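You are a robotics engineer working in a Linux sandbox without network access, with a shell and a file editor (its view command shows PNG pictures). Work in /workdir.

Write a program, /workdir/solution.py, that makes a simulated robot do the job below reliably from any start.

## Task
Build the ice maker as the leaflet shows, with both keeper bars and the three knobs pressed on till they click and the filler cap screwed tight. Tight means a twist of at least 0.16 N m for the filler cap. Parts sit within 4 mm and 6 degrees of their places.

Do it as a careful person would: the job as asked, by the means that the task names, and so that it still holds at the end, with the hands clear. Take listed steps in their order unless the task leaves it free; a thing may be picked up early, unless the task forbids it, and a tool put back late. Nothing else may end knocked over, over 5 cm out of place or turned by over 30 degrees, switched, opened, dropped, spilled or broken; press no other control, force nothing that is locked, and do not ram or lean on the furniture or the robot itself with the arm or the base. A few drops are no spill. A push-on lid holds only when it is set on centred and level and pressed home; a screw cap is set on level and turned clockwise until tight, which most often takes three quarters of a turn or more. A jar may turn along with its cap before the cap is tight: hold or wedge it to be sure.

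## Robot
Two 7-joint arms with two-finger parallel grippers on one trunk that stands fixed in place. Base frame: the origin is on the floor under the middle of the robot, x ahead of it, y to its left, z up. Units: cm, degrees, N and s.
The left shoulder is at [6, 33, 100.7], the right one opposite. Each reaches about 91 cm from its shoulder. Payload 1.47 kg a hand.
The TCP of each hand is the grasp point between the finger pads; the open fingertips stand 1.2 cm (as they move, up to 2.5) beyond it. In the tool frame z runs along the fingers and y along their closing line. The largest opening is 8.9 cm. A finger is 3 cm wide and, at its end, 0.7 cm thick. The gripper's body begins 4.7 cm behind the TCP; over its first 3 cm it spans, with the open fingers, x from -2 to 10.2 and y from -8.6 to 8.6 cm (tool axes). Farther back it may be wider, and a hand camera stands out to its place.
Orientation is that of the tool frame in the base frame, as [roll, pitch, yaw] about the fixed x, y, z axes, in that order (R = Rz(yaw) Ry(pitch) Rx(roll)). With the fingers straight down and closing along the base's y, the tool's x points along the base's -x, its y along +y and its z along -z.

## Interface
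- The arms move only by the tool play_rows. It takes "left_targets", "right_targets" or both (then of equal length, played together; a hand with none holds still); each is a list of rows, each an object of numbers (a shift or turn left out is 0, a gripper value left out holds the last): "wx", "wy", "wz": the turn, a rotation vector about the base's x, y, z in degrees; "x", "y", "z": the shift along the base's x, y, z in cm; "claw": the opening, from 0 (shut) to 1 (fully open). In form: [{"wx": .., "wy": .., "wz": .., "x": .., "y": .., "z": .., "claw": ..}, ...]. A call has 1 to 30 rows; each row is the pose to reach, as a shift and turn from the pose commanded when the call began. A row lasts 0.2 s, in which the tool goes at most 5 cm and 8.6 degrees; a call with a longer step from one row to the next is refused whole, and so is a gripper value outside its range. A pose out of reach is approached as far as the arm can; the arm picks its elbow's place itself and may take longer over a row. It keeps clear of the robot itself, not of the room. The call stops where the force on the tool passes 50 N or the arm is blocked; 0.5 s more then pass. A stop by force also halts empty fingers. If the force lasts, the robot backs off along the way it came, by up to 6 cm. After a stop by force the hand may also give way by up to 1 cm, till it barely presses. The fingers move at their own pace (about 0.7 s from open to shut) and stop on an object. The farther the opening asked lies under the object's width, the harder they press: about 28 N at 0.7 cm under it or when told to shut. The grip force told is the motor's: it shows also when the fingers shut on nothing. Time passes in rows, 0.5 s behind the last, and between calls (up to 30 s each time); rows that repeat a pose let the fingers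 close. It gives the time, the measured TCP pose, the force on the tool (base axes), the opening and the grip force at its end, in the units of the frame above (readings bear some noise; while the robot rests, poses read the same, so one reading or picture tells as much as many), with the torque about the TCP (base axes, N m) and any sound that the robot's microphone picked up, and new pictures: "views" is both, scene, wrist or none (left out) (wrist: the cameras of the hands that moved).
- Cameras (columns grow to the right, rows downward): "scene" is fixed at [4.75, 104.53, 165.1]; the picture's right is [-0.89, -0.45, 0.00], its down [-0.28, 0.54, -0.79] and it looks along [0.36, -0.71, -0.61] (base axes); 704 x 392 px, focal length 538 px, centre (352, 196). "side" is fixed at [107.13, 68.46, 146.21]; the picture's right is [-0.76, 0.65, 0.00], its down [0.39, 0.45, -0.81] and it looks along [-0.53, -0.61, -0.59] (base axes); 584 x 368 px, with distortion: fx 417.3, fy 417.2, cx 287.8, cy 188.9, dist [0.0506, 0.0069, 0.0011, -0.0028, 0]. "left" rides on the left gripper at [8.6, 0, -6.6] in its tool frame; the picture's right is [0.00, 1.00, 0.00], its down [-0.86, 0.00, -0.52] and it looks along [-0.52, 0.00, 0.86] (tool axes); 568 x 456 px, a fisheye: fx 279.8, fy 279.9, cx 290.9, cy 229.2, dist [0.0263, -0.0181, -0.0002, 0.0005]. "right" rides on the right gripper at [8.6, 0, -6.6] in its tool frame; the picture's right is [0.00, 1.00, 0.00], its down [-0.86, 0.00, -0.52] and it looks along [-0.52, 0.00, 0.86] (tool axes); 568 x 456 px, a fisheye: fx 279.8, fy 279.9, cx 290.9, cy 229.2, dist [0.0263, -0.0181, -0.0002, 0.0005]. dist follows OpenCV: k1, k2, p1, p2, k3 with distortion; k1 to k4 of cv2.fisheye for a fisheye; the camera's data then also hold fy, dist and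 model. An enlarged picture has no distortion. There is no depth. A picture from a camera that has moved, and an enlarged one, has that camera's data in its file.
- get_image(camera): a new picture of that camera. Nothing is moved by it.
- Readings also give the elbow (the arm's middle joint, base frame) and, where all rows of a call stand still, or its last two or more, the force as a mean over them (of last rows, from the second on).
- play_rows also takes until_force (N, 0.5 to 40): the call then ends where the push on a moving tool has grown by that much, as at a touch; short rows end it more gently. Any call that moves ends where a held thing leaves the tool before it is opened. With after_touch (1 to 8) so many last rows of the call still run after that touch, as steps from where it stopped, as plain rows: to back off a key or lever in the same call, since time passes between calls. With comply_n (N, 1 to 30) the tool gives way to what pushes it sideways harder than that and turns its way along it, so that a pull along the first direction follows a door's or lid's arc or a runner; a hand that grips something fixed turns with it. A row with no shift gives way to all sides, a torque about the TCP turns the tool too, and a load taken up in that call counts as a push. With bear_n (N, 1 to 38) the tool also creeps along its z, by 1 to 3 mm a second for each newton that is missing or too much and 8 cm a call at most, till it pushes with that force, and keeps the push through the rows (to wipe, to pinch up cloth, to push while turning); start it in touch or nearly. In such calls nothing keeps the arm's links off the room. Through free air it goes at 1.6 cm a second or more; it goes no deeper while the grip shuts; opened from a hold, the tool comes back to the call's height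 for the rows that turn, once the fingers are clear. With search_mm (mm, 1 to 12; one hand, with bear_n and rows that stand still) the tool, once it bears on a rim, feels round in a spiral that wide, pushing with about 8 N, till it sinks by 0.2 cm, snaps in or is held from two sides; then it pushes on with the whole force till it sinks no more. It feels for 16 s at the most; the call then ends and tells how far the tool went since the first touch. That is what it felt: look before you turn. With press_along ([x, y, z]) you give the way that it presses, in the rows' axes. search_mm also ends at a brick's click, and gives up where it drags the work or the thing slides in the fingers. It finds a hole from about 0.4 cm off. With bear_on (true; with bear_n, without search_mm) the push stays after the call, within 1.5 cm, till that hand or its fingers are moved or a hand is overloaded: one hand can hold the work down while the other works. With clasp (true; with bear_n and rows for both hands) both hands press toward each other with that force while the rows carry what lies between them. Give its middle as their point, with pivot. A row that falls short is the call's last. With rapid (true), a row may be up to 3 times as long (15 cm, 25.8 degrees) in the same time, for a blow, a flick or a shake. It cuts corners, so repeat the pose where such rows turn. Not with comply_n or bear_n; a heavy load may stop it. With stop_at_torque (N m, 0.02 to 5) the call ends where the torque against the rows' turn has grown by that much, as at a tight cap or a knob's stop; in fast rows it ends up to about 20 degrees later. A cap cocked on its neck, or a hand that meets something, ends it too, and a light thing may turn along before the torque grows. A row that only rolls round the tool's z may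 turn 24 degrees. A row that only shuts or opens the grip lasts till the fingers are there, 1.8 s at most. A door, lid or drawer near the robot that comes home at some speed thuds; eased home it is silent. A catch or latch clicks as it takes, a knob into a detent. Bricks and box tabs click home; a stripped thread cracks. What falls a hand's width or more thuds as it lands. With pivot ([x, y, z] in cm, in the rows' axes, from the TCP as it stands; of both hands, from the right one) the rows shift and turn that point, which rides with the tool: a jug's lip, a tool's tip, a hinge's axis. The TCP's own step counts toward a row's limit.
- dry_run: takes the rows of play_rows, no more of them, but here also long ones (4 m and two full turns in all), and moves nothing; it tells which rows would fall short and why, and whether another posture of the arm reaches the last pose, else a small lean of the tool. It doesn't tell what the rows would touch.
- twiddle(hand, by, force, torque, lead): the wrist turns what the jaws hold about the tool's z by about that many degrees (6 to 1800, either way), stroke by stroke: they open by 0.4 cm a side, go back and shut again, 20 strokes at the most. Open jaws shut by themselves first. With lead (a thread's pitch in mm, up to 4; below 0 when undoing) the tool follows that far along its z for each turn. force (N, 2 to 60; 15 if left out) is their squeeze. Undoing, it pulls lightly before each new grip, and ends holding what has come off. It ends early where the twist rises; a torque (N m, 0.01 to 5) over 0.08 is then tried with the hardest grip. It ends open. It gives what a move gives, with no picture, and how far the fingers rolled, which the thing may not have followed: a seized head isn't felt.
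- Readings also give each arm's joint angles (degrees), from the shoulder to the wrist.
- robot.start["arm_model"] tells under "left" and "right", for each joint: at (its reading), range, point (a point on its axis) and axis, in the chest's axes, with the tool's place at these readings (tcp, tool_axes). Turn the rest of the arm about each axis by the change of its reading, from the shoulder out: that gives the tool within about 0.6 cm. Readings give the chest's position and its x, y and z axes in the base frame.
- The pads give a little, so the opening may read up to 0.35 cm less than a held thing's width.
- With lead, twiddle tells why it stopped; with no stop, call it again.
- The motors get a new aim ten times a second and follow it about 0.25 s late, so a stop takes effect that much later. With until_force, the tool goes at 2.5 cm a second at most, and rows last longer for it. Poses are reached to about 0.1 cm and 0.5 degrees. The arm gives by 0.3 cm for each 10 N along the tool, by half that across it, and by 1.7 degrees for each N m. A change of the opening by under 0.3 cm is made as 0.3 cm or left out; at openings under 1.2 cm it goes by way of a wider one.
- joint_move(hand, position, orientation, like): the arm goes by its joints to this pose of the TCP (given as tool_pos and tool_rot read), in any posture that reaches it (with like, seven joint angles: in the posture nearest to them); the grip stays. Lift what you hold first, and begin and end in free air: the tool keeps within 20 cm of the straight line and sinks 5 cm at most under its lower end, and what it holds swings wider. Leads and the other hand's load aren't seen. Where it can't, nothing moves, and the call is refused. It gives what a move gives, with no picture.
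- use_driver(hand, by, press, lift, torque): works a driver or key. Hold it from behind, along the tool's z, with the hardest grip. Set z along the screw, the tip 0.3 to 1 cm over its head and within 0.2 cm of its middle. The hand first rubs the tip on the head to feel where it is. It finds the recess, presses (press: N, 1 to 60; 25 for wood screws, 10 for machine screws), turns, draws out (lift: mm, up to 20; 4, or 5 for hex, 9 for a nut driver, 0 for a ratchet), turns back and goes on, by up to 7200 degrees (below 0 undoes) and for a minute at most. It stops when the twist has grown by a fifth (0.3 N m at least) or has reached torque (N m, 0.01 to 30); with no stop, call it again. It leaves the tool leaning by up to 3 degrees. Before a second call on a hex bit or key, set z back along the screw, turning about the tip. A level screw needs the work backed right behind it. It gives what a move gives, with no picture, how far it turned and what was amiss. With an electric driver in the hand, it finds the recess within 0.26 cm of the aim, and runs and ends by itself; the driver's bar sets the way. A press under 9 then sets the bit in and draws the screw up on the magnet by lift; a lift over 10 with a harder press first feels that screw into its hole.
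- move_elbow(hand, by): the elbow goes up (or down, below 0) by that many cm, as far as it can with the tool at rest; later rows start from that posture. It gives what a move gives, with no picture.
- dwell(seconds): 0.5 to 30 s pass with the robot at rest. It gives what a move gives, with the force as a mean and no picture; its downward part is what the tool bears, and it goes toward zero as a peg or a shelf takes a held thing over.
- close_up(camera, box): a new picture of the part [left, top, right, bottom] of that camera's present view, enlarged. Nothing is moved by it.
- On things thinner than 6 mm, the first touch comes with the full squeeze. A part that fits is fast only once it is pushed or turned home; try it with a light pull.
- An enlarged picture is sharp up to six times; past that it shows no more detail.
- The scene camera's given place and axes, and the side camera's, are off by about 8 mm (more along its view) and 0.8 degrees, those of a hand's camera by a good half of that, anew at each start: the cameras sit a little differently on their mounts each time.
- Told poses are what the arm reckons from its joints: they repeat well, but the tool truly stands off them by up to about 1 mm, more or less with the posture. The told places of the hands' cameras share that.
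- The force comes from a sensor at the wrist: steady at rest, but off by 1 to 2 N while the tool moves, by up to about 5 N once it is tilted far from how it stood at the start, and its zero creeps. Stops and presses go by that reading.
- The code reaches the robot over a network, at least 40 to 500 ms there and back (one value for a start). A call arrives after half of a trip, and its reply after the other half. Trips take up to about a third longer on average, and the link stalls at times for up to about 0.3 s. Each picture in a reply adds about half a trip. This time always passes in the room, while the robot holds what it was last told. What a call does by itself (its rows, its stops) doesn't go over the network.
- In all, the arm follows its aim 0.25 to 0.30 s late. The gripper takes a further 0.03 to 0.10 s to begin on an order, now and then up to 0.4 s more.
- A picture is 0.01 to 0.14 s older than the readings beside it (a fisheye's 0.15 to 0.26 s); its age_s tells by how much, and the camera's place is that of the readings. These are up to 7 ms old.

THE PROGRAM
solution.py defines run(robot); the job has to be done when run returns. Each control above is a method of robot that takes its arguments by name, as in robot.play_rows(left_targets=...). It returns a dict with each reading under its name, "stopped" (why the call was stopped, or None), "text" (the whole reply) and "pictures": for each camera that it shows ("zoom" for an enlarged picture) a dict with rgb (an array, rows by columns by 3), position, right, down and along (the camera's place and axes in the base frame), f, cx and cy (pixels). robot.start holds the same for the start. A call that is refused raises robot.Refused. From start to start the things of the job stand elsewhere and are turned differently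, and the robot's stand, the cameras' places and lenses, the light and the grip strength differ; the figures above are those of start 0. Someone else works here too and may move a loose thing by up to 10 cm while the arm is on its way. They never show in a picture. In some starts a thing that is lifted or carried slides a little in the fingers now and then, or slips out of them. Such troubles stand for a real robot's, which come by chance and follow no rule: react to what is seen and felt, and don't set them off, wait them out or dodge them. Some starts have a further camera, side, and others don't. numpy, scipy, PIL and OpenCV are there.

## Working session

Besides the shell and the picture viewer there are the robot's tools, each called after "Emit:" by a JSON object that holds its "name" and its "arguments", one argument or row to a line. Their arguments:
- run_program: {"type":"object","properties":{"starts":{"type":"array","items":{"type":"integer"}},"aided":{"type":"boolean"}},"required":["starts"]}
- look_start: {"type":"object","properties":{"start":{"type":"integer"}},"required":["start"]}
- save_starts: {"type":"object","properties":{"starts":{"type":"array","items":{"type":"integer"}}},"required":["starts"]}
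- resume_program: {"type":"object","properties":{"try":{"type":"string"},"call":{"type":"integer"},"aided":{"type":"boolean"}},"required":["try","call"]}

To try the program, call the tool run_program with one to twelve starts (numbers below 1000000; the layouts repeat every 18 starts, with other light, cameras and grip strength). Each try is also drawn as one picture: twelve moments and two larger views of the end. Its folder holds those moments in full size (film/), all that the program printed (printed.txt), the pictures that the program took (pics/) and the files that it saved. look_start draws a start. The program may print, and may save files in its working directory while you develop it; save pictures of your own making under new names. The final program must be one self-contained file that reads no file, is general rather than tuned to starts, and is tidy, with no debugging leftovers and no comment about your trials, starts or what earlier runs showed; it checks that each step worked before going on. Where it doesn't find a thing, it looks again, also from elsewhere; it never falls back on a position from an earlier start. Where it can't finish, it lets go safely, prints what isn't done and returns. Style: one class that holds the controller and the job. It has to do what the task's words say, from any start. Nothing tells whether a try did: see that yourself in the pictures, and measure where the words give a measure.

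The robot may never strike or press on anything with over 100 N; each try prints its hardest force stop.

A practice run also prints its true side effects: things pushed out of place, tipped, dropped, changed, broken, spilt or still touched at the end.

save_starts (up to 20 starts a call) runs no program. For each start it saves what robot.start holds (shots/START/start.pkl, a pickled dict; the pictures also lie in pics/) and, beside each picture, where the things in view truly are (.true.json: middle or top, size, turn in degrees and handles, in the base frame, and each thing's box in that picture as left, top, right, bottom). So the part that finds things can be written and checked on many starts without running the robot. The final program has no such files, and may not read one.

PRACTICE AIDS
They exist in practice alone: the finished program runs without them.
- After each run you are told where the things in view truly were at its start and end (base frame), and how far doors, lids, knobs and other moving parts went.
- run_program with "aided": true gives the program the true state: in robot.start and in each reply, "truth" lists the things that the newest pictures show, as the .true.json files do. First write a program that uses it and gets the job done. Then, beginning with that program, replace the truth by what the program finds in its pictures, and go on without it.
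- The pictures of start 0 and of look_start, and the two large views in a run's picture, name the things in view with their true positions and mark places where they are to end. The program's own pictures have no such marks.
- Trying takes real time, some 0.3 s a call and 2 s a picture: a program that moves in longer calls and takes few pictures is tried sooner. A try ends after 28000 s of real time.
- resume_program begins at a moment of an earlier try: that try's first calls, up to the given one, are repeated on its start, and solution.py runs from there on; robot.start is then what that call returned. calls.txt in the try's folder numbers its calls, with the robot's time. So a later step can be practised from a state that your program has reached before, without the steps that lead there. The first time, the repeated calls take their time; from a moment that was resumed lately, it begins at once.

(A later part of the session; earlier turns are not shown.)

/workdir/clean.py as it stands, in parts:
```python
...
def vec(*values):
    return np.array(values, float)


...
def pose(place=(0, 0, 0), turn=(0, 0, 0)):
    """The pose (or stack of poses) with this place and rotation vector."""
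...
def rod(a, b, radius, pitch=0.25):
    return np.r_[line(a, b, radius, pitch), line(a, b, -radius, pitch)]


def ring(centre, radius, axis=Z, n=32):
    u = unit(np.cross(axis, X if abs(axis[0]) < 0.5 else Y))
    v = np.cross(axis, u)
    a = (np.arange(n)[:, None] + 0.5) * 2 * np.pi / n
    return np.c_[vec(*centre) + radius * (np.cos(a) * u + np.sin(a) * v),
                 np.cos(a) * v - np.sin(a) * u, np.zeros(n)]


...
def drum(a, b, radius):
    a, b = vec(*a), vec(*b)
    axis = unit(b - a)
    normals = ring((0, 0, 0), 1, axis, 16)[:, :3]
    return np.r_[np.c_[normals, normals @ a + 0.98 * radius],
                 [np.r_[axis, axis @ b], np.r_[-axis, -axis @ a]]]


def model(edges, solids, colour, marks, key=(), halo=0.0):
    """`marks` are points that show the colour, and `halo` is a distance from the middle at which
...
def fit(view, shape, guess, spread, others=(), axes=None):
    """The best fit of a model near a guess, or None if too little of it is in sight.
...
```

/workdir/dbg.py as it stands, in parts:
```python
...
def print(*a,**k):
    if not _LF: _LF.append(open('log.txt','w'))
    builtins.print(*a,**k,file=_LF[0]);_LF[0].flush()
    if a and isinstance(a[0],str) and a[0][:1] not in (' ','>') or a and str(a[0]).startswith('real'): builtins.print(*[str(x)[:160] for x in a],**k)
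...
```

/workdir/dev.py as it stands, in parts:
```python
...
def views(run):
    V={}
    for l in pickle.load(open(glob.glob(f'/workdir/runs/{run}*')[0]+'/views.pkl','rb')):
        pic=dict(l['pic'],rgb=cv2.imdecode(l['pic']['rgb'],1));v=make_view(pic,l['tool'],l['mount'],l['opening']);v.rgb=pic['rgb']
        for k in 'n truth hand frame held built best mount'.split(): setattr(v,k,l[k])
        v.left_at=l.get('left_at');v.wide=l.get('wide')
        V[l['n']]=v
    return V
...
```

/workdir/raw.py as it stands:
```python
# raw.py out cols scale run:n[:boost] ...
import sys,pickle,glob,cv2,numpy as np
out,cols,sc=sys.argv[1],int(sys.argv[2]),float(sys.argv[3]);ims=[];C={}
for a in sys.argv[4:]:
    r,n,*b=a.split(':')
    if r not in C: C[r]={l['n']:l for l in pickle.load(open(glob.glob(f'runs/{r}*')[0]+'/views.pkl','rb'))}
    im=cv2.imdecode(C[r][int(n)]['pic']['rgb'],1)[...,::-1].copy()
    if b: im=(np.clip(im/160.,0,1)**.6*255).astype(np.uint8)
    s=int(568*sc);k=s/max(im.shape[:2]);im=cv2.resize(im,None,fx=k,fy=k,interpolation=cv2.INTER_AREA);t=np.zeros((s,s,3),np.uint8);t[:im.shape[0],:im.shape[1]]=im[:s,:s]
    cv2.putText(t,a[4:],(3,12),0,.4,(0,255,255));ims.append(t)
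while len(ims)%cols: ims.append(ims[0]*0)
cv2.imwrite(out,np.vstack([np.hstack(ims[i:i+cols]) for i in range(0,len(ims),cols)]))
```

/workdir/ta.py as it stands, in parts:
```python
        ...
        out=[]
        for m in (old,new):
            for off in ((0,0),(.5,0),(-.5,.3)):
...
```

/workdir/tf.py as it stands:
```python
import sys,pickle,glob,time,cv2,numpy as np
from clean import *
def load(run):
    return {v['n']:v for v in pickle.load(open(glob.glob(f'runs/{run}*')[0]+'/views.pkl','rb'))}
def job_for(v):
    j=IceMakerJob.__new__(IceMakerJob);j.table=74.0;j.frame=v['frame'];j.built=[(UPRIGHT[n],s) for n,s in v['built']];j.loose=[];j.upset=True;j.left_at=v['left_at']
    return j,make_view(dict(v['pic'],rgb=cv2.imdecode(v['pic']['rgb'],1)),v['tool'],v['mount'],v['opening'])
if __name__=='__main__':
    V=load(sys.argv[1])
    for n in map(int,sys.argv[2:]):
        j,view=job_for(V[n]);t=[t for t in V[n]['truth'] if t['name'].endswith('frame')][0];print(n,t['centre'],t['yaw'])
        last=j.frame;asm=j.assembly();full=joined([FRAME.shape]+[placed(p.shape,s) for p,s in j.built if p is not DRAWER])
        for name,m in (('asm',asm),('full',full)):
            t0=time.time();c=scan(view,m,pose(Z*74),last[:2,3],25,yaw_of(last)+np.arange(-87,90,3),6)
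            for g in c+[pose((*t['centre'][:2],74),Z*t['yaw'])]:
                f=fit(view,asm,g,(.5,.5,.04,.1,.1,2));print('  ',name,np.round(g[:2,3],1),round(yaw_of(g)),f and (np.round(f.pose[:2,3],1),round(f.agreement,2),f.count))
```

```bash
cd /workdir; sed -i 's/        for m in (old,new):/        old.marks=old.marks[:0];new.marks=new.marks[:0]\n        for m in (old,new):/' ta.py; timeout 550 python ta.py | cut -c1-220
```

```text
022_start61 41      0.00 -0.06 a0.83 n187 |  0.00 -0.06 a0.84 n187 | -0.00 -0.06 a0.83 n187 | || |  0.05 -0.05 a0.82 n203 |  0.05 -0.05 a0.82 n203 |  0.04 -0.05 a0.82 n203 | ||
022_start68 49      0.05 -0.02 a0.90 n193 |  0.05 -0.02 a0.90 n193 |  0.05 -0.02 a0.92 n193 | || |  0.03 -0.02 a0.90 n216 |  0.03 -0.01 a0.88 n216 |  0.03 -0.01 a0.91 n216 | ||
022_start71 37      0.03  0.01 a0.80 n215 | -0.02  0.01 a0.80 n211 | -0.00  0.00 a0.80 n212 | || | -0.00  0.00 a0.81 n230 | -0.00  0.00 a0.81 n230 | -0.00  0.00 a0.82 n230 | ||
022_start73 34      0.09 -0.01 a0.97 n277 |  0.09 -0.01 a0.97 n277 |  0.07 -0.02 a0.97 n277 | || |  0.09 -0.01 a0.92 n329 |  0.09 -0.01 a0.92 n329 |  0.09 -0.01 a0.92 n329 | ||
023_start88 73 REV -0.03 -0.04 a0.88 n138 | -0.03 -0.04 a0.88 n138 | -0.03 -0.04 a0.88 n138 | || | -0.02 -0.05 a0.90 n164 | -0.02 -0.05 a0.90 n164 | -0.02 -0.05 a0.90 n164 | ||
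023_start88 103 REV  1.40 -0.27 a0.23 n101 |  1.56 -0.85 a0.16 n113 | -0.74  0.68 a0.18 n 73 | || |  1.96 -0.07 a0.24 n118 |  1.93 -0.16 a0.27 n119 | -2.13 -0.57 a0.14 n135 | ||
023_start88 110 REV  0.36  0.43 a0.21 n 90 |  1.26  0.48 a0.25 n 91 |  0.36  0.34 a0.30 n 93 | || |  1.90  0.38 a0.24 n113 |  1.98  0.51 a0.19 n105 | -2.22 -0.39 a0.16 n137 | ||
023_start88 111 REV  1.31  0.32 a0.22 n 92 |  1.30  0.50 a0.22 n 90 | -0.39  0.65 a0.25 n 69 | || |  1.43  0.33 a0.25 n108 |  2.01  0.53 a0.26 n 96 | -2.11 -0.45 a0.11 n138 | ||
023_start88 116 REV  1.36 -0.48 a0.31 n 99 |  1.33 -0.48 a0.30 n 99 | -0.29  1.52 a0.50 n 64 | || |  1.45 -0.49 a0.26 n110 |  2.02 -0.47 a0.27 n112 | -2.10 -0.54 a0.19 n135 | ||
023_start88 117 REV -1.55 -0.10 a0.30 n105 |  1.63 -0.13 a0.27 n 97 | -0.60  1.51 a0.47 n 68 | || | -1.56  0.08 a0.23 n115 |  2.10 -0.12 a0.19 n118 | -2.24 -0.12 a0.17 n138 | ||
023_start90 60      0.02 -0.02 a0.94 n196 |  0.02 -0.02 a0.94 n196 |  0.02 -0.02 a0.94 n196 | || |  0.03 -0.01 a0.93 n248 |  0.03 -0.01 a0.94 n248 |  0.03 -0.01 a0.93 n248 | ||
023_start96 46      0.04  0.04 a0.78 n188 |  0.04  0.04 a0.79 n188 |  0.04  0.04 a0.78 n188 | || | -0.03  0.03 a0.79 n209 | -0.03  0.03 a0.78 n209 | -0.03  0.03 a0.78 n209 | ||
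024_start102 46     -0.03 -0.05 a0.78 n192 | -0.06 -0.06 a0.81 n192 | -0.06 -0.06 a0.80 n192 | || | -0.01 -0.05 a0.77 n207 | -0.01 -0.05 a0.77 n207 | -0.01 -0.05 a0.78 n207 | ||
024_start103 63     -0.05 -0.04 a0.88 n239 | -0.05 -0.03 a0.88 n239 | -0.05 -0.04 a0.89 n239 | || | -0.03 -0.02 a0.90 n262 | -0.03 -0.02 a0.89 n262 | -0.03 -0.02 a0.90 n262 | ||
024_start103 72 REV  0.01  0.23 a0.95 n 55 |  0.01  0.24 a0.95 n 55 |  0.01  0.23 a0.95 n 55 | || |  0.05 -0.01 a0.90 n 79 |  0.05 -0.01 a0.90 n 80 |  0.05 -0.01 a0.90 n 80 | ||
024_start103 75 REV -0.02 -0.03 a0.93 n 55 |  0.04 -0.00 a0.93 n 57 | -0.03  0.14 a0.91 n 55 | || |  0.01  0.03 a0.98 n 82 |  0.01  0.03 a0.98 n 82 |  0.01  0.02 a0.96 n 82 | ||
024_start103 76 REV -0.00  0.17 a0.89 n 55 |  0.06  0.20 a0.91 n 57 |  0.06  0.20 a0.91 n 57 | || |  0.04  0.20 a0.95 n 82 |  0.04  0.00 a0.90 n 84 |  0.04  0.20 a0.95 n 82 | ||
024_start103 84 REV  0.04  0.15 a0.89 n 55 |  0.04  0.15 a0.87 n 55 | -0.02  0.15 a0.95 n 55 | || |  0.02 -0.04 a0.93 n 81 |  0.02 -0.09 a0.91 n 81 |  0.02  0.13 a0.93 n 82 | ||
025_start101 44 REV  0.11  0.08 a0.82 n128 |  0.12  0.08 a0.80 n128 |  0.02  0.08 a0.80 n128 | || |  0.02  0.08 a0.82 n153 |  0.02  0.08 a0.83 n153 |  0.02  0.08 a0.83 n153 | ||
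025_start101 47 REV  0.05  0.10 a0.85 n122 | -0.02  0.10 a0.84 n122 | -0.05 -0.00 a0.86 n125 | || | -0.03  0.09 a0.86 n148 | -0.04 -0.01 a0.88 n151 | -0.03  0.09 a0.86 n148 | ||
025_start101 55 REV -0.00 -0.03 a0.84 n 82 |  0.02 -0.01 a0.83 n 81 | -0.06 -0.03 a0.83 n 81 | || |  0.02 -0.04 a0.86 n107 |  0.02 -0.03 a0.85 n107 |  0.02 -0.04 a0.86 n107 | ||
025_start103 50 REV  0.02  0.11 a0.93 n 55 |  0.06  0.12 a0.94 n 52 |  0.06  0.16 a0.96 n 55 | || |  0.03  0.13 a0.93 n 81 |  0.03 -0.10 a0.87 n 79 |  0.03 -0.10 a0.87 n 79 | ||
025_start103 59      0.07 -0.02 a0.96 n362 |  0.05 -0.02 a0.95 n362 |  0.07 -0.02 a0.96 n362 | || |  0.07 -0.02 a0.94 n418 |  0.06 -0.02 a0.94 n418 |  0.06 -0.02 a0.94 n418 | ||
025_start103 68 REV  0.08  0.10 a0.92 n 53 |  0.02 -0.05 a0.90 n 52 |  0.08  0.09 a0.94 n 53 | || |  0.04 -0.03 a0.92 n 78 |  0.04 -0.03 a0.92 n 78 |  0.04 -0.03 a0.92 n 78 | ||
025_start105 64     -0.02  0.03 a0.96 n178 | -0.01  0.03 a0.96 n178 | -0.00  0.03 a0.94 n178 | || |  0.02  0.03 a0.90 n192 |  0.02  0.03 a0.90 n192 |  0.02  0.03 a0.90 n192 | ||
025_start105 71 REV  0.06 -0.02 a0.85 n130 |  0.06 -0.02 a0.85 n130 |  0.04  0.11 a0.71 n129 | || |  0.07 -0.02 a0.87 n156 |  0.06 -0.02 a0.87 n156 |  0.06 -0.02 a0.84 n156 | ||
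025_start105 72 REV  0.74  1.36 a0.86 n 92 |  0.74  1.36 a0.77 n 93 |  0.01  1.38 a0.76 n 93 | || |  0.86  1.31 a0.82 n120 |  0.87  1.26 a0.74 n121 |  0.87  1.26 a0.75 n121 | ||
025_start105 73 REV  0.66 -0.04 a0.69 n160 |  0.65 -0.03 a0.68 n161 | -0.09 -0.04 a0.67 n153 | || |  0.76 -0.11 a0.70 n185 |  0.76 -0.10 a0.69 n185 |  0.76 -0.11 a0.68 n185 | ||
025_start105 77 REV  0.10 -0.03 a0.82 n133 |  0.10 -0.03 a0.82 n133 |  0.10 -0.03 a0.81 n133 | || |  0.09 -0.03 a0.85 n160 |  0.09 -0.03 a0.85 n160 |  0.09 -0.03 a0.84 n160 | ||
025_start107 38      0.07  0.01 a0.97 n276 |  0.06  0.01 a0.95 n274 |  0.06  0.01 a0.95 n274 | || |  0.07  0.01 a0.93 n329 |  0.07  0.01 a0.92 n329 |  0.07  0.01 a0.94 n329 | ||
025_start107 41      0.04 -0.04 a0.77 n213 |  0.04 -0.04 a0.77 n213 |  0.04 -0.04 a0.77 n213 | || |  0.08 -0.03 a0.78 n232 |  0.08 -0.03 a0.77 n232 |  0.09 -0.03 a0.76 n234 | ||
```

```bash
cd /workdir; cat runs/025_start103/printed.txt | tail; grep -n "DROP at row" runs/025_start103/log.txt; awk '/bring filler cap/{f=1} f' runs/025_start103/log.txt | sed -e 's/ q\[[^]]*\] e\[[^]]*\]//' -e 's/T\[[^]]*\] //' | cut -c1-200 | grep -v " c[0-9]* \(play\|joint\)" | head -50
```

```text
strainer: the held thing left the tool (emulated)
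filler cap: the held thing left the tool (emulated)
filler cap: it is not to be seen
filler cap: it is not to be seen
filler cap: it is not to be seen
filler cap: it is not to be seen
filler cap: it is not to be seen
Stopped: filler cap failed 6 times
Not done: filler cap, screwing the cap tight
real 6137 s, cpu 2300 s, pictures 196, calls 1021
835:  DROP at row 21 0
1051:  DROP at row 25 2
> bring filler cap [0.0, 0.0, 13.8, 0]
> examine filler cap [36.5, -34.3, 74.8, 0] [42.7, 6.8, 94.8, 0]
    truth#83 [('cap', [36.5, -34.6, 76.3], -90.0, 0)]
    fit#83 filler cap at [36.49, -34.64, 74.82] [0.0, -0.0, -30.0] moved [0.02, -0.29, 0.01] [0.0, -0.1, -0.0] a0.94 n117 t1.00 kNone s1.24
    fit#83 filler cap at [36.49, -34.64, 74.82] [0.0, -0.0, -0.0] moved [0.02, -0.04, 0.01] [0.0, -0.0, -0.0] a0.93 n117 t1.00 kNone s1.23
    fit#83 filler capSide at [36.27, -34.68, 76.24] [-0.0, 0.0, -84.9] moved [-0.21, -0.08, -1.07] [0.0, 0.0, 140.1] a0.67 n116 t0.96 kNone s0.80
    fit#83 filler capOver at [36.51, -34.64, 76.17] [-0.0, -0.1, 0.0] moved [0.28, -0.04, -0.17] [-0.0, -0.1, 0.0] a0.99 n69 t1.00 kNone s1.28
  spot#83 [('filler capOver', [36.5, -34.6, 76.2], 0, 1.28)]
> tip_over
    truth#84 [('cap', [58.6, -30.8, 77.3], -88.0, 90)]
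  spot#84 [('filler capSide', [58.6, -30.7, 77.3], 92, 1.22)]
> examine filler cap [58.6, -30.7, 77.3, 92] [42.7, 6.8, 94.8, 0]
    truth#85 [('cap', [58.6, -30.8, 77.3], -88.0, 90)]
    fit#85 filler capSide at [58.56, -30.8, 77.33] [-0.1, 0.0, -89.1] moved [-0.02, -0.07, 0.03] [0.1, 0.0, 179.0] a0.92 n119 t0.92 kNone s1.26
    fit#85 filler cap at [57.63, -30.73, 74.81] [0.0, -0.0, 0.0] moved [-0.2, -0.0, 0.0] [0.0, -0.0, 0.0] a0.81 n150 t0.92 kNone s1.01
    fit#85 filler capSide at [58.56, -30.81, 77.32] [-0.0, 0.0, -88.9] moved [-0.27, -0.07, 0.02] [-0.1, -0.0, -178.9] a0.92 n119 t0.95 kNone s1.27
    fit#85 filler capOver at [57.63, -30.86, 76.34] [0.0, -0.0, 0.0] moved [-0.2, 0.12, 0.0] [0.0, -0.0, 0.0] a0.72 n110 t0.93 kNone s0.91
  spot#85 [('filler capSide', [58.6, -30.8, 77.3], -89, 1.27)]
    truth#86 [('cap', [58.6, -30.8, 77.3], -88.0, 90)]
    fit#86 filler capSide at [58.53, -30.7, 77.33] [-0.0, 0.0, -88.2] moved [-0.02, 0.11, 0.01] [0.0, -0.0, 0.7] a0.96 n139 t0.83 kNone s1.24
    fit#86 filler cap at [59.17, -30.68, 75.51] [0.6, 1.5, 0.0] moved [-0.64, -0.13, 0.69] [0.6, 1.5, 0.0] a0.69 n150 t1.00 kNone s0.90
    fit#86 filler cap at [59.1, -30.68, 75.58] [0.1, 1.1, -0.0] moved [1.29, -0.13, 0.75] [0.1, 1.1, -0.0] a0.69 n150 t1.00 kNone s0.90
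    fit#86 filler capSide at [58.54, -30.71, 77.31] [-0.0, 0.0, -88.4] moved [-0.01, -0.16, -0.01] [-0.0, 0.0, 1.6] a0.97 n139 t0.83 kNone s1.25
    fit#86 filler capOver at [59.32, -30.5, 76.58] [11.7, -3.1, -0.0] moved [-0.24, 0.06, 0.22] [11.7, -3.1, -0.0] a0.70 n106 t0.83 kNone s0.84
  spot#86 [('filler capSide', [58.5, -30.7, 77.3], -88, 1.25)]
> tip_over
    truth#87 [('cap', [59.0, -31.7, 76.3], 116.0, 0)]
  spot#87 [('filler cap', [59.0, -31.7, 74.8], 0, 1.33)]
> examine filler cap [59.1, -32.0, 74.9, 90] [42.7, 6.8, 94.8, 0]
    truth#88 [('cap', [59.0, -31.7, 76.3], 116.0, 0)]
    fit#88 filler cap at [58.95, -31.7, 74.83] [0.0, 0.0, -29.8] moved [-0.12, 0.26, -0.04] [4.4, 1.7, 0.1] a0.94 n117 t1.00 kNone s1.20
    fit#88 filler cap at [58.95, -31.7, 74.83] [0.0, 0.0, 0.0] moved [-0.12, 0.01, -0.04] [0.0, 0.0, 0.0] a0.93 n117 t0.99 kNone s1.18
    fit#88 filler capSide at [59.42, -32.0, 77.8] [0.0, -0.0, -173.7] moved [0.35, -0.04, 0.44] [-0.0, -0.0, 6.3] a0.68 n80 t1.00 kNone s0.79
    fit#88 filler capOver at [58.97, -31.69, 76.19] [0.1, 0.0, 0.0] moved [0.15, 0.01, -0.21] [0.1, 0.0, 0.0] a0.97 n68 t1.00 kNone s1.22
  spot#88 [('filler capOver', [59.0, -31.7, 76.2], 0, 1.22)]
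> tip_over
    truth#89 [('cap', [58.7, -31.7, 77.3], 90.0, 90)]
  spot#89 [('filler capSide', [58.7, -31.7, 77.3], -90, 1.23)]
> examine filler cap [58.7, -31.7, 77.3, -90] [42.7, 6.8, 94.8, 0]
    truth#90 [('cap', [58.7, -31.7, 77.3], 90.0, 90)]
    fit#90 filler capSide at [58.68, -31.64, 77.32] [-0.0, 0.0, -90.2] moved [0.03, 0.01, 0.01] [0.0, 0.0, -0.2] a0.96 n139 t0.83 kNone s1.26
    fit#90 filler cap at [60.23, -31.64, 74.67] [0.5, 12.4, -0.0] moved [0.07, 0.02, -0.14] [0.5, 12.4, -0.0] a0.64 n143 t0.67 kNone s0.74
    fit#90 filler cap at [58.98, -31.63, 75.8] [-0.0, -0.1, -0.0] moved [0.83, -0.22, 0.99] [-0.0, -0.1, -0.0] a0.68 n150 t1.00 kNone s0.84
    fit#90 filler capSide at [58.68, -31.64, 77.32] [-0.0, 0.0, -90.2] moved [-0.97, -0.24, 0.01] [0.1, -0.0, 179.8] a0.96 n139 t0.83 kNone s1.26
    fit#90 filler capOver at [59.45, -31.44, 76.53] [11.3, -3.1, -0.0] moved [-0.21, 0.21, 0.19] [11.3, -3.1, -0.0] a0.69 n108 t0.82 kNone s0.85
  spot#90 [('filler capSide', [58.7, -31.6, 77.3], -90, 1.26)]
> tip_over
    truth#91 [('cap', [59.1, -31.8, 76.3], -66.0, 0)]
  spot#91 [('filler cap', [59.0, -31.8, 74.8], 0, 1.32), ('filler capSide', [46.2, -45.7, 77.7], 146, 0.48)]
> examine filler cap [59.3, -31.9, 74.9, 90] [42.7, 6.8, 94.8, 0]
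```

```bash
cd /workdir; grep -l "capOver" runs/*/log.txt; python - <<'E'
import glob,pickle
for d in sorted(glob.glob('runs/*')):
    try: V=pickle.load(open(d+'/views.pkl','rb'))
    except Exception: continue
    for v in V:
        for t in v.get('truth') or []:
            if t['name'].endswith('cap') and t.get('tilt',0)>20: print(d[5:],v['n'],v.get('wide'),t['centre'],t['yaw'],t['tilt'])
E
```

```text
runs/021_start55/log.txt
runs/021_start56/log.txt
runs/021_start57/log.txt
runs/021_start58/log.txt
runs/022_start65/log.txt
runs/022_start67/log.txt
runs/023_start88/log.txt
runs/023_start90/log.txt
runs/023_start96/log.txt
runs/024_start102/log.txt
runs/024_start70/log.txt
runs/025_start101/log.txt
runs/025_start103/log.txt
runs/025_start107/log.txt
021_start55 111 True [10.2, -5.2, 16.5] 59.0 90
021_start55 112 True [10.2, -5.2, 16.5] 59.0 90
021_start55 113 False [10.2, -5.2, 16.5] 59.0 90
021_start55 114 True [10.2, -5.2, 16.5] 59.0 90
021_start55 115 False [10.2, -5.2, 16.5] 59.0 90
021_start55 116 True [10.2, -5.2, 16.5] 59.0 90
021_start55 117 True [10.2, -5.2, 16.5] 59.0 90
021_start55 118 False [10.2, -5.2, 16.5] 59.0 90
021_start55 119 False [10.2, -5.2, 16.5] 59.0 90
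021_start55 120 False [10.2, -5.2, 16.5] 59.0 90
021_start55 121 True [10.2, -5.2, 16.5] 59.0 90
021_start55 122 True [10.2, -5.2, 16.5] 59.0 90
021_start55 123 False [10.2, -5.2, 16.5] 59.0 90
021_start55 124 True [10.2, -5.2, 16.5] 59.0 90
021_start55 125 False [10.2, -5.2, 16.5] 59.0 90
021_start55 126 False [10.2, -5.2, 16.5] 59.0 90
021_start55 127 True [10.2, -5.2, 16.5] 59.0 90
021_start55 128 False [10.2, -5.2, 16.5] 59.0 90
021_start55 129 False [10.2, -5.2, 16.5] 59.0 90
021_start55 130 False [10.2, -5.2, 16.5] 59.0 90
021_start55 131 True [10.2, -5.2, 16.5] 59.0 90
021_start55 132 True [10.2, -5.2, 16.5] 59.0 90
021_start55 133 False [10.2, -5.2, 16.5] 59.0 90
021_start55 134 True [10.2, -5.2, 16.5] 59.0 90
021_start55 135 False [10.2, -5.2, 16.5] 59.0 90
021_start55 136 False [10.2, -5.2, 16.5] 59.0 90
021_start55 137 True [10.2, -5.2, 16.5] 59.0 90
021_start55 138 False [10.2, -5.2, 16.5] 59.0 90
021_start55 139 False [10.2, -5.2, 16.5] 59.0 90
021_start55 140 False [10.2, -5.2, 16.5] 59.0 90
021_start55 141 False [10.2, -5.2, 16.5] 59.0 90
021_start55 142 True [10.2, -5.2, 16.5] 59.0 90
021_start55 143 False [10.2, -5.2, 16.5] 59.0 90
021_start55 144 True [10.2, -5.2, 16.5] 59.0 90
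021_start55 145 False [10.2, -5.2, 16.5] 59.0 90
021_start56 100 True [71.6, -15.9, 76.3] 59.0 180
021_start56 101 True [71.6, -15.9, 76.3] 59.0 180
021_start56 102 False [71.6, -15.9, 76.3] 59.0 180
021_start56 103 True [71.6, -15.9, 76.3] 59.0 180
021_start56 104 True [71.6, -15.9, 76.3] 59.0 180
021_start56 105 False [71.6, -15.9, 76.3] 59.0 180
021_start56 106 True [74.0, -30.6, 77.3] 90.0 90
021_start56 107 True [74.0, -30.6, 77.3] 90.0 90
021_start56 108 True [74.0, -30.6, 77.3] 90.0 90
021_start56 109 True [74.0, -30.6, 77.3] 90.0 90
021_start56 110 False [74.0, -30.6, 77.3] 90.0 90
021_start56 111 True [74.0, -30.6, 77.3] 90.0 90
021_start56 112 False [74.0, -30.6, 77.3] 90.0 90
021_start56 113 True [74.0, -30.6, 77.3] 90.0 90
021_start56 114 False [74.0, -30.6, 77.3] 90.0 90
021_start56 115 True [74.0, -30.6, 77.3] 90.0 90
021_start56 116 False [74.0, -30.6, 77.3] 90.0 90
021_start56 117 True [74.0, -30.6, 77.3] 90.0 90
021_start56 118 True [74.0, -30.6, 77.3] 90.0 90
021_start56 119 True [74.0, -30.6, 77.3] 90.0 90
021_start56 120 True [74.0, -30.6, 77.3] 90.0 90
021_start56 121 True [74.0, -30.6, 77.3] 90.0 90
021_start56 122 True [74.0, -30.6, 77.3] 90.0 90
021_start56 123 False [74.0, -30.6, 77.3] 90.0 90
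021_start56 124 False [74.0, -30.6, 77.3] 90.0 90
021_start56 125 True [74.0, -30.6, 77.3] 90.0 90
021_start56 126 False [74.0, -30.6, 77.3] 90.0 90
021_start56 127 True [74.0, -30.6, 77.3] 90.0 90
021_start56 128 False [74.0, -30.6, 77.3] 90.0 90
021_start56 129 True [74.0, -30.6, 77.3] 90.0 90
021_start56 130 False [74.0, -30.6, 77.3] 90.0 90
021_start56 131 True [74.0, -30.6, 77.3] 90.0 90
021_start56 132 False [74.0, -30.6, 77.3] 90.0 90
021_start56 133 True [74.0, -30.6, 77.3] 90.0 90
021_start56 134 True [74.0, -30.6, 77.3] 90.0 90
021_start56 135 True [74.0, -30.6, 77.3] 90.0 90
021_start56 136 True [74.0, -30.6, 77.3] 90.0 90
021_start56 137 True [74.0, -30.6, 77.3] 90.0 90
021_start56 138 False [74.0, -30.6, 77.3] 90.0 90
021_start56 139 True [74.0, -30.6, 77.3] 90.0 90
021_start56 140 False [74.0, -30.6, 77.3] 90.0 90
021_start56 141 False [74.0, -30.6, 77.3] 90.0 90
021_start56 142 False [74.0, -30.6, 77.3] 90.0 90
021_start57 110 True [64.7, -15.2, 77.3] -97.0 90
021_start57 111 True [64.7, -15.2, 77.3] -97.0 90
021_start57 112 False [64.7, -15.2, 77.3] -97.0 90
021_start58 126 True [50.0, -10.8, 76.3] -24.0 180
021_start58 127 True [50.0, -10.8, 76.3] -24.0 180
021_start58 128 False [50.0, -10.8, 76.3] -24.0 180
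021_start58 129 True [52.5, -8.9, 77.3] -59.0 90
021_start58 130 False [52.5, -8.9, 77.3] -59.0 90
021_start58 131 True [52.6, -8.8, 76.3] 159.0 180
021_start58 132 False [52.6, -8.8, 76.3] 159.0 180
021_start58 133 True [52.1, -8.2, 77.3] 120.0 90
021_start58 134 False [52.1, -8.2, 77.3] 120.0 90
021_start58 135 True [52.1, -8.2, 77.3] 120.0 90
021_start58 136 True [52.1, -8.2, 77.3] 120.0 90
021_start58 137 False [52.1, -8.2, 77.3] 120.0 90
023_start90 85 True [56.1, 5.1, 89.0] 40.0 34
023_start90 86 True [56.1, 5.1, 89.0] 40.0 34
023_start90 87 False [56.1, 5.1, 89.0] 40.0 34
023_start96 164 True [50.9, 12.5, 84.3] -62.0 32
023_start96 165 True [50.9, 12.5, 84.3] -62.0 32
023_start96 166 True [50.9, 12.5, 84.3] -62.0 32
023_start96 167 False [50.9, 12.5, 84.3] -62.0 32
023_start96 168 False [50.9, 12.5, 84.3] -62.0 32
023_start96 169 True [50.9, 12.5, 84.3] -62.0 32
023_start96 170 False [50.9, 12.5, 84.3] -62.0 32
023_start96 171 False [50.9, 12.5, 84.3] -62.0 32
023_start96 172 False [50.9, 12.5, 84.3] -62.0 32
023_start96 173 True [50.9, 12.5, 84.3] -62.0 32
023_start96 174 False [50.9, 12.5, 84.3] -62.0 32
023_start96 175 True [50.9, 12.5, 84.3] -62.0 32
023_start96 176 False [50.9, 12.5, 84.3] -62.0 32
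023_start96 177 False [50.9, 12.5, 84.3] -62.0 32
023_start96 178 True [50.9, 12.5, 84.3] -62.0 32
023_start96 179 False [50.9, 12.5, 84.3] -62.0 32
023_start96 180 True [50.9, 12.5, 84.3] -62.0 32
023_start96 181 True [50.9, 12.5, 84.3] -62.0 32
023_start96 182 True [50.9, 12.5, 84.3] -62.0 32
023_start96 183 True [50.9, 12.5, 84.3] -62.0 32
023_start96 184 True [50.9, 12.5, 84.3] -62.0 32
023_start96 185 False [50.9, 12.5, 84.3] -62.0 32
023_start96 186 False [50.9, 12.5, 84.3] -62.0 32
023_start96 187 True [50.9, 12.5, 84.3] -62.0 32
023_start96 188 False [50.9, 12.5, 84.3] -62.0 32
023_start96 189 True [50.8, 12.5, 84.3] -59.0 25
023_start96 190 True [50.8, 12.5, 84.3] -59.0 25
023_start96 191 True [50.8, 12.5, 84.3] -59.0 25
023_start96 192 False [50.8, 12.5, 84.3] -59.0 25
023_start96 193 True [50.8, 12.5, 84.3] -59.0 25
023_start96 194 True [50.8, 12.5, 84.3] -59.0 25
023_start96 195 False [50.8, 12.5, 84.3] -59.0 25
023_start96 196 True [50.8, 12.5, 84.3] -59.0 25
023_start96 197 False [50.8, 12.5, 84.3] -59.0 25
023_start96 198 False [50.8, 12.5, 84.3] -59.0 25
023_start96 199 True [50.8, 12.5, 84.3] -59.0 25
023_start96 200 False [50.8, 12.5, 84.3] -59.0 25
023_start96 201 False [50.8, 12.5, 84.3] -59.0 25
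023_start96 202 True [50.8, 12.5, 84.3] -59.0 25
023_start96 203 True [50.8, 12.5, 84.3] -59.0 25
023_start96 204 True [50.8, 12.5, 84.3] -59.0 25
023_start96 205 True [50.8, 12.5, 84.3] -59.0 25
023_start96 206 True [50.8, 12.5, 84.3] -59.0 25
023_start96 207 False [50.8, 12.5, 84.3] -59.0 25
023_start96 208 True [50.8, 12.5, 84.3] -59.0 25
023_start96 209 False [50.8, 12.5, 84.3] -59.0 25
023_start96 210 True [50.8, 12.5, 84.3] -59.0 25
023_start96 211 False [50.8, 12.5, 84.3] -59.0 25
023_start96 212 False [50.8, 12.5, 84.3] -59.0 25
023_start96 213 True [50.8, 12.5, 84.3] -59.0 25
023_start96 214 False [50.8, 12.5, 84.3] -59.0 25
023_start96 215 True [50.8, 12.5, 84.3] -59.0 25
023_start96 216 False [50.8, 12.5, 84.3] -59.0 25
023_start96 217 True [50.8, 12.5, 84.3] -59.0 25
023_start96 218 True [50.8, 12.5, 84.3] -59.0 25
023_start96 219 True [50.8, 12.5, 84.3] -59.0 25
023_start96 220 True [50.8, 12.5, 84.3] -59.0 25
023_start96 221 True [50.8, 12.5, 84.3] -59.0 25
023_start96 222 False [50.8, 12.5, 84.3] -59.0 25
023_start96 223 True [50.8, 12.5, 84.3] -59.0 25
023_start96 224 False [50.8, 12.5, 84.3] -59.0 25
023_start96 225 True [50.8, 12.5, 84.3] -59.0 25
023_start96 226 False [50.8, 12.5, 84.3] -59.0 25
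023_start96 227 True [50.8, 12.5, 84.3] -59.0 25
023_start96 228 False [50.8, 12.5, 84.3] -59.0 25
023_start96 229 True [50.8, 12.5, 84.3] -59.0 25
023_start96 230 False [50.8, 12.5, 84.3] -59.0 25
023_start96 231 True [50.8, 12.5, 84.3] -59.0 25
023_start96 232 True [50.8, 12.5, 84.3] -59.0 25
023_start96 233 False [50.8, 12.5, 84.3] -59.0 25
023_start96 234 True [50.8, 12.5, 84.3] -59.0 25
023_start96 235 False [50.8, 12.5, 84.3] -59.0 25
023_start96 236 True [50.8, 12.5, 84.3] -59.0 25
023_start96 237 False [50.8, 12.5, 84.3] -59.0 25
025_start101 66 True [74.5, 20.7, 76.5] -98.0 90
025_start101 67 True [74.5, 20.7, 76.5] -98.0 90
025_start101 68 False [74.5, 20.7, 76.5] -98.0 90
025_start101 69 True [74.5, 20.7, 76.5] -98.0 90
025_start101 70 False [74.5, 20.7, 76.5] -98.0 90
025_start101 71 True [74.5, 20.7, 76.5] -98.0 90
025_start101 72 False [74.5, 20.7, 76.5] -98.0 90
025_start101 73 False [74.5, 20.7, 76.5] -98.0 90
025_start101 74 True [74.5, 20.7, 76.5] -98.0 90
025_start101 75 False [74.5, 20.7, 76.5] -98.0 90
025_start101 76 True [74.5, 20.7, 76.5] -98.0 90
025_start101 77 True [74.5, 20.7, 76.5] -98.0 90
025_start101 78 False [74.5, 20.7, 76.5] -98.0 90
025_start101 79 True [74.5, 20.7, 76.5] -98.0 90
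025_start101 80 True [74.5, 20.7, 76.5] -98.0 90
025_start101 81 True [74.5, 20.7, 76.5] -98.0 90
025_start101 82 True [74.5, 20.7, 76.5] -98.0 90
025_start101 83 False [74.5, 20.7, 76.5] -98.0 90
025_start101 84 True [74.5, 20.7, 76.5] -98.0 90
025_start101 85 False [74.5, 20.7, 76.5] -98.0 90
025_start101 86 True [74.5, 20.7, 76.5] -98.0 90
025_start101 87 False [74.5, 20.7, 76.5] -98.0 90
025_start101 88 True [74.5, 20.7, 76.5] -98.0 90
025_start101 89 False [74.5, 20.7, 76.5] -98.0 90
025_start101 90 False [74.5, 20.7, 76.5] -98.0 90
025_start101 91 True [74.5, 20.7, 76.5] -98.0 90
025_start101 92 True [74.5, 20.7, 76.5] -98.0 90
025_start101 93 False [74.5, 20.7, 76.5] -98.0 90
025_start101 94 False [74.5, 20.7, 76.5] -98.0 90
025_start101 95 True [74.5, 20.7, 76.5] -98.0 90
025_start101 96 True [74.5, 20.7, 76.5] -98.0 90
025_start101 97 True [74.5, 20.7, 76.5] -98.0 90
025_start101 98 True [74.5, 20.7, 76.5] -98.0 90
025_start101 99 True [74.5, 20.7, 76.5] -98.0 90
025_start101 100 False [74.5, 20.7, 76.5] -98.0 90
025_start101 101 True [74.5, 20.7, 76.5] -98.0 90
025_start101 102 True [74.5, 20.7, 76.5] -98.0 90
025_start101 103 False [74.5, 20.7, 76.5] -98.0 90
025_start101 104 True [74.5, 20.7, 76.5] -98.0 90
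025_start101 105 False [74.5, 20.7, 76.5] -98.0 90
025_start101 106 True [74.5, 20.7, 76.5] -98.0 90
025_start101 107 False [74.5, 20.7, 76.5] -98.0 90
025_start101 108 False [74.5, 20.7, 76.5] -98.0 90
025_start101 109 False [74.5, 20.7, 76.5] -98.0 90
025_start101 110 True [74.5, 20.7, 76.5] -98.0 90
025_start101 111 True [74.5, 20.7, 76.5] -98.0 90
025_start101 112 True [74.5, 20.7, 76.5] -98.0 90
025_start101 113 True [74.5, 20.7, 76.5] -98.0 90
025_start101 114 False [74.5, 20.7, 76.5] -98.0 90
025_start101 115 True [74.5, 20.7, 76.5] -98.0 90
025_start101 116 False [74.5, 20.7, 76.5] -98.0 90
025_start101 117 False [74.5, 20.7, 76.5] -98.0 90
025_start101 118 True [74.5, 20.7, 76.5] -98.0 90
025_start101 119 True [74.5, 20.7, 76.5] -98.0 90
025_start101 120 False [74.5, 20.7, 76.5] -98.0 90
025_start101 121 True [74.5, 20.7, 76.5] -98.0 90
025_start101 122 False [74.5, 20.7, 76.5] -98.0 90
025_start101 123 True [74.5, 20.7, 76.5] -98.0 90
025_start101 124 False [74.5, 20.7, 76.5] -98.0 90
025_start101 125 False [74.5, 20.7, 76.5] -98.0 90
025_start101 126 True [74.5, 20.7, 76.5] -98.0 90
025_start101 127 True [74.5, 20.7, 76.5] -98.0 90
025_start101 128 True [74.5, 20.7, 76.5] -98.0 90
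025_start101 129 True [74.5, 20.7, 76.5] -98.0 90
025_start101 130 False [74.5, 20.7, 76.5] -98.0 90
025_start101 131 True [74.5, 20.7, 76.5] -98.0 90
025_start101 132 False [74.5, 20.7, 76.5] -98.0 90
025_start101 133 True [74.5, 20.7, 76.5] -98.0 90
025_start101 134 True [74.5, 20.7, 76.5] -98.0 90
025_start101 135 False [74.5, 20.7, 76.5] -98.0 90
025_start101 136 False [74.5, 20.7, 76.5] -98.0 90
025_start101 137 True [74.5, 20.7, 76.5] -98.0 90
025_start101 138 True [74.5, 20.7, 76.5] -98.0 90
025_start101 139 False [74.5, 20.7, 76.5] -98.0 90
025_start101 140 True [74.5, 20.7, 76.5] -98.0 90
025_start101 141 True [74.5, 20.7, 76.5] -98.0 90
025_start103 84 True [58.6, -30.8, 77.3] -88.0 90
025_start103 85 False [58.6, -30.8, 77.3] -88.0 90
025_start103 86 False [58.6, -30.8, 77.3] -88.0 90
025_start103 89 True [58.7, -31.7, 77.3] 90.0 90
025_start103 90 False [58.7, -31.7, 77.3] 90.0 90
```

```bash
cd /workdir; python raw.py v/a.png 4 0.55 021_start56:102:b 021_start58:128:b 021_start58:132:b 021_start58:126:b 025_start103:83:b 025_start103:88:b 025_start103:86:b 025_start103:85:b; awk '/DROP at row 25/{f=1} f' runs/025_start103/log.txt | sed -e 's/ q\[[^]]*\] e\[[^]]*\]//' -e 's/T\[[^]]*\] //' | cut -c1-200 | grep -v " c[0-9]* \(play\|joint\)" | head -24
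```

```text
  DROP at row 25 2
filler cap: the held thing left the tool (emulated)
> recover 
> find_frame 
    truth#93 [('frame', [42.7, 6.9, 80.0], 0.0, 0), ('drawer', [42.6, 6.0, 76.7], 0.0, 0)]
> bring filler cap [0.0, 0.0, 13.8, 0]
    truth#94 [('drawer', [42.6, 6.0, 76.7], 0.0, 0)]
  spot#94 [('filler capSide', [26.7, 11.4, 80.8], -179, 1.08), ('filler capSide', [51.0, -2.8, 85.9], 42, 0.77)]
> examine filler cap [26.7, 11.4, 80.8, -179] [42.7, 6.8, 94.8, 0]
    truth#95 []
  spot#95 []
    truth#96 []
  spot#96 []
> examine filler cap [51.0, -2.8, 85.9, 42] [42.7, 6.8, 94.8, 0]
    truth#97 [('knob', [49.4, -1.8, 82.4], 0.0, 90)]
    fit#97 filler capSide at [49.13, -2.78, 85.57] [16.4, 0.9, 6.2] moved [-1.85, 0.02, -0.36] [18.0, 8.1, -35.1] a0.72 n106 t0.70 kNone s0.80
  spot#97 []
    truth#98 [('drawer', [42.6, 6.0, 76.7], 0.0, 0)]
  spot#98 [('filler capOver', [56.6, -6.4, 76.1], 0, 1.21), ('filler cap', [52.4, -3.2, 83.4], 0, 0.65)]
> examine filler cap [56.6, -6.4, 76.1, 0] [42.7, 6.8, 94.8, 0]
    truth#99 [('cap', [56.7, -6.4, 75.9], -148.0, 9)]
    fit#99 filler capSide at [57.32, -7.68, 77.23] [5.9, -0.5, -9.9] moved [0.24, -0.53, 0.17] [5.9, 0.3, -24.9] a0.64 n78 t0.71 kNone s0.70
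  spot#99 [('filler capSide', [57.3, -7.7, 77.2], -10, 0.7)]
> examine filler cap [52.4, -3.2, 83.4, 0] [42.7, 6.8, 94.8, 0]
```

View /workdir/v/a.png

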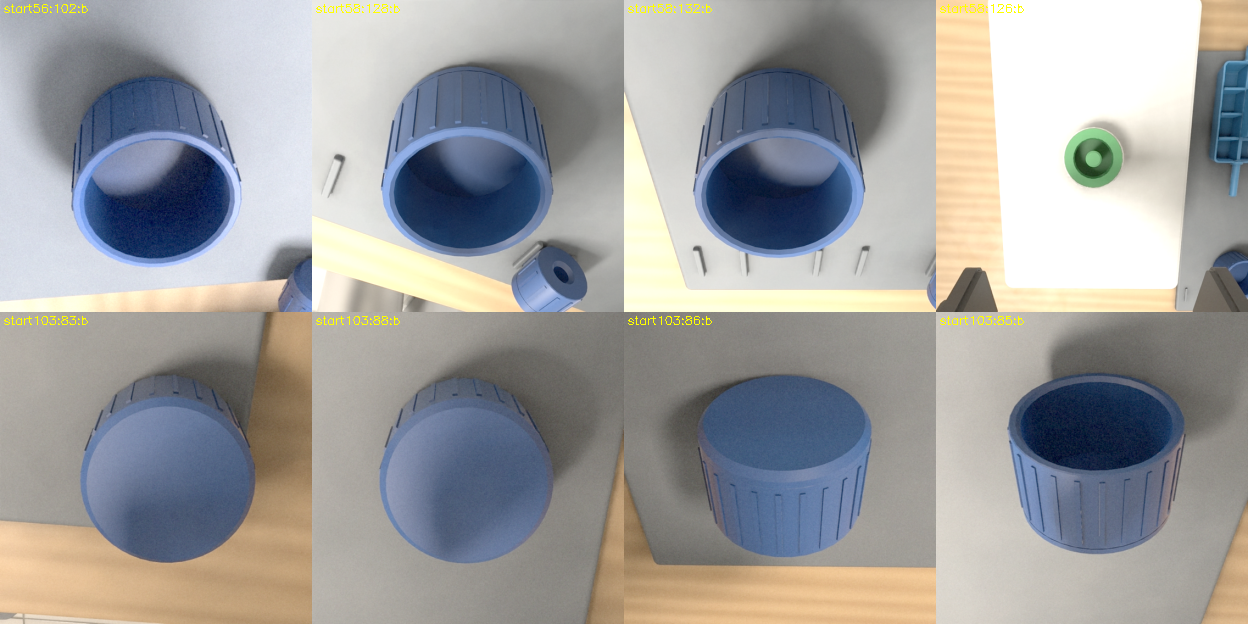

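```bash
cd /workdir; cat > tc.py <<'E'
from tf import *
import clean
def cap(r):
    edges = [rod((0, 0, 0.3), (0, 0, 2.6), 2.5, 0.15), ring((0, 0, 0), 2.5, Z, 48),
             ring((0, 0, 2.86), 2.5, Z, 48), ring((0, 0, 3.08), 2.31, Z, 48)]
    solids = [drum((0, 0, 0), (0, 0, 2.86), 2.5), drum((0, 0, 0), (0, 0, 3.08), 2.31)]
    return model(edges, solids, "blue", [ring((0, 0, 2.5), 1.8, Z, 10)],[ring((0,0,0),r,Z,48)], halo=3.6)
for run,n in (('021_start56',102),('021_start58',128),('021_start58',132)):
    V=load(run);v=V[n];v.setdefault('left_at',None);j,view=job_for(v)
    t=[t for t in v['truth'] if t['name'].endswith('cap')][0]
    for r in (2.08,2.12,2.16,2.2,2.24):
        f=fit(view,cap(r),pose(vec(*t['centre'])+Z*1.54,X*180),(.3,.3,.1,1,1,.1))
        print(n,r,np.round(f.pose[:3,3],2),round(f.agreement,2),f.count,round(f.key,2),round(f.score,2))
E
python tc.py
```

```text
102 2.08 [ 71.59 -15.97  77.93] 0.9 151 0.85 1.16
102 2.12 [ 71.56 -15.92  77.88] 0.97 151 1.0 1.28
102 2.16 [ 71.57 -15.77  77.79] 0.88 156 0.69 1.16
102 2.2 [ 71.56 -15.77  77.71] 0.94 156 1.0 1.22
102 2.24 [ 71.56 -15.69  77.63] 0.9 157 0.88 1.14
128 2.08 [ 50.02 -10.74  77.91] 0.85 152 0.69 1.13
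128 2.12 [ 50.   -10.76  77.9 ] 0.91 154 0.92 1.23
128 2.16 [ 49.96 -10.79  77.88] 0.9 154 0.98 1.23
128 2.2 [ 49.91 -10.83  77.83] 0.86 154 0.58 1.16
128 2.24 [ 49.86 -10.8   77.85] 0.86 154 0.81 1.18
132 2.08 [52.56 -8.79 77.88] 0.87 156 0.58 1.16
132 2.12 [52.67 -8.79 77.9 ] 0.9 151 0.92 1.22
132 2.16 [52.6  -8.78 77.84] 0.92 155 1.0 1.23
132 2.2 [52.56 -8.78 77.83] 0.87 156 0.6 1.15
132 2.24 [52.49 -8.81 77.7 ] 0.88 157 0.88 1.14
```

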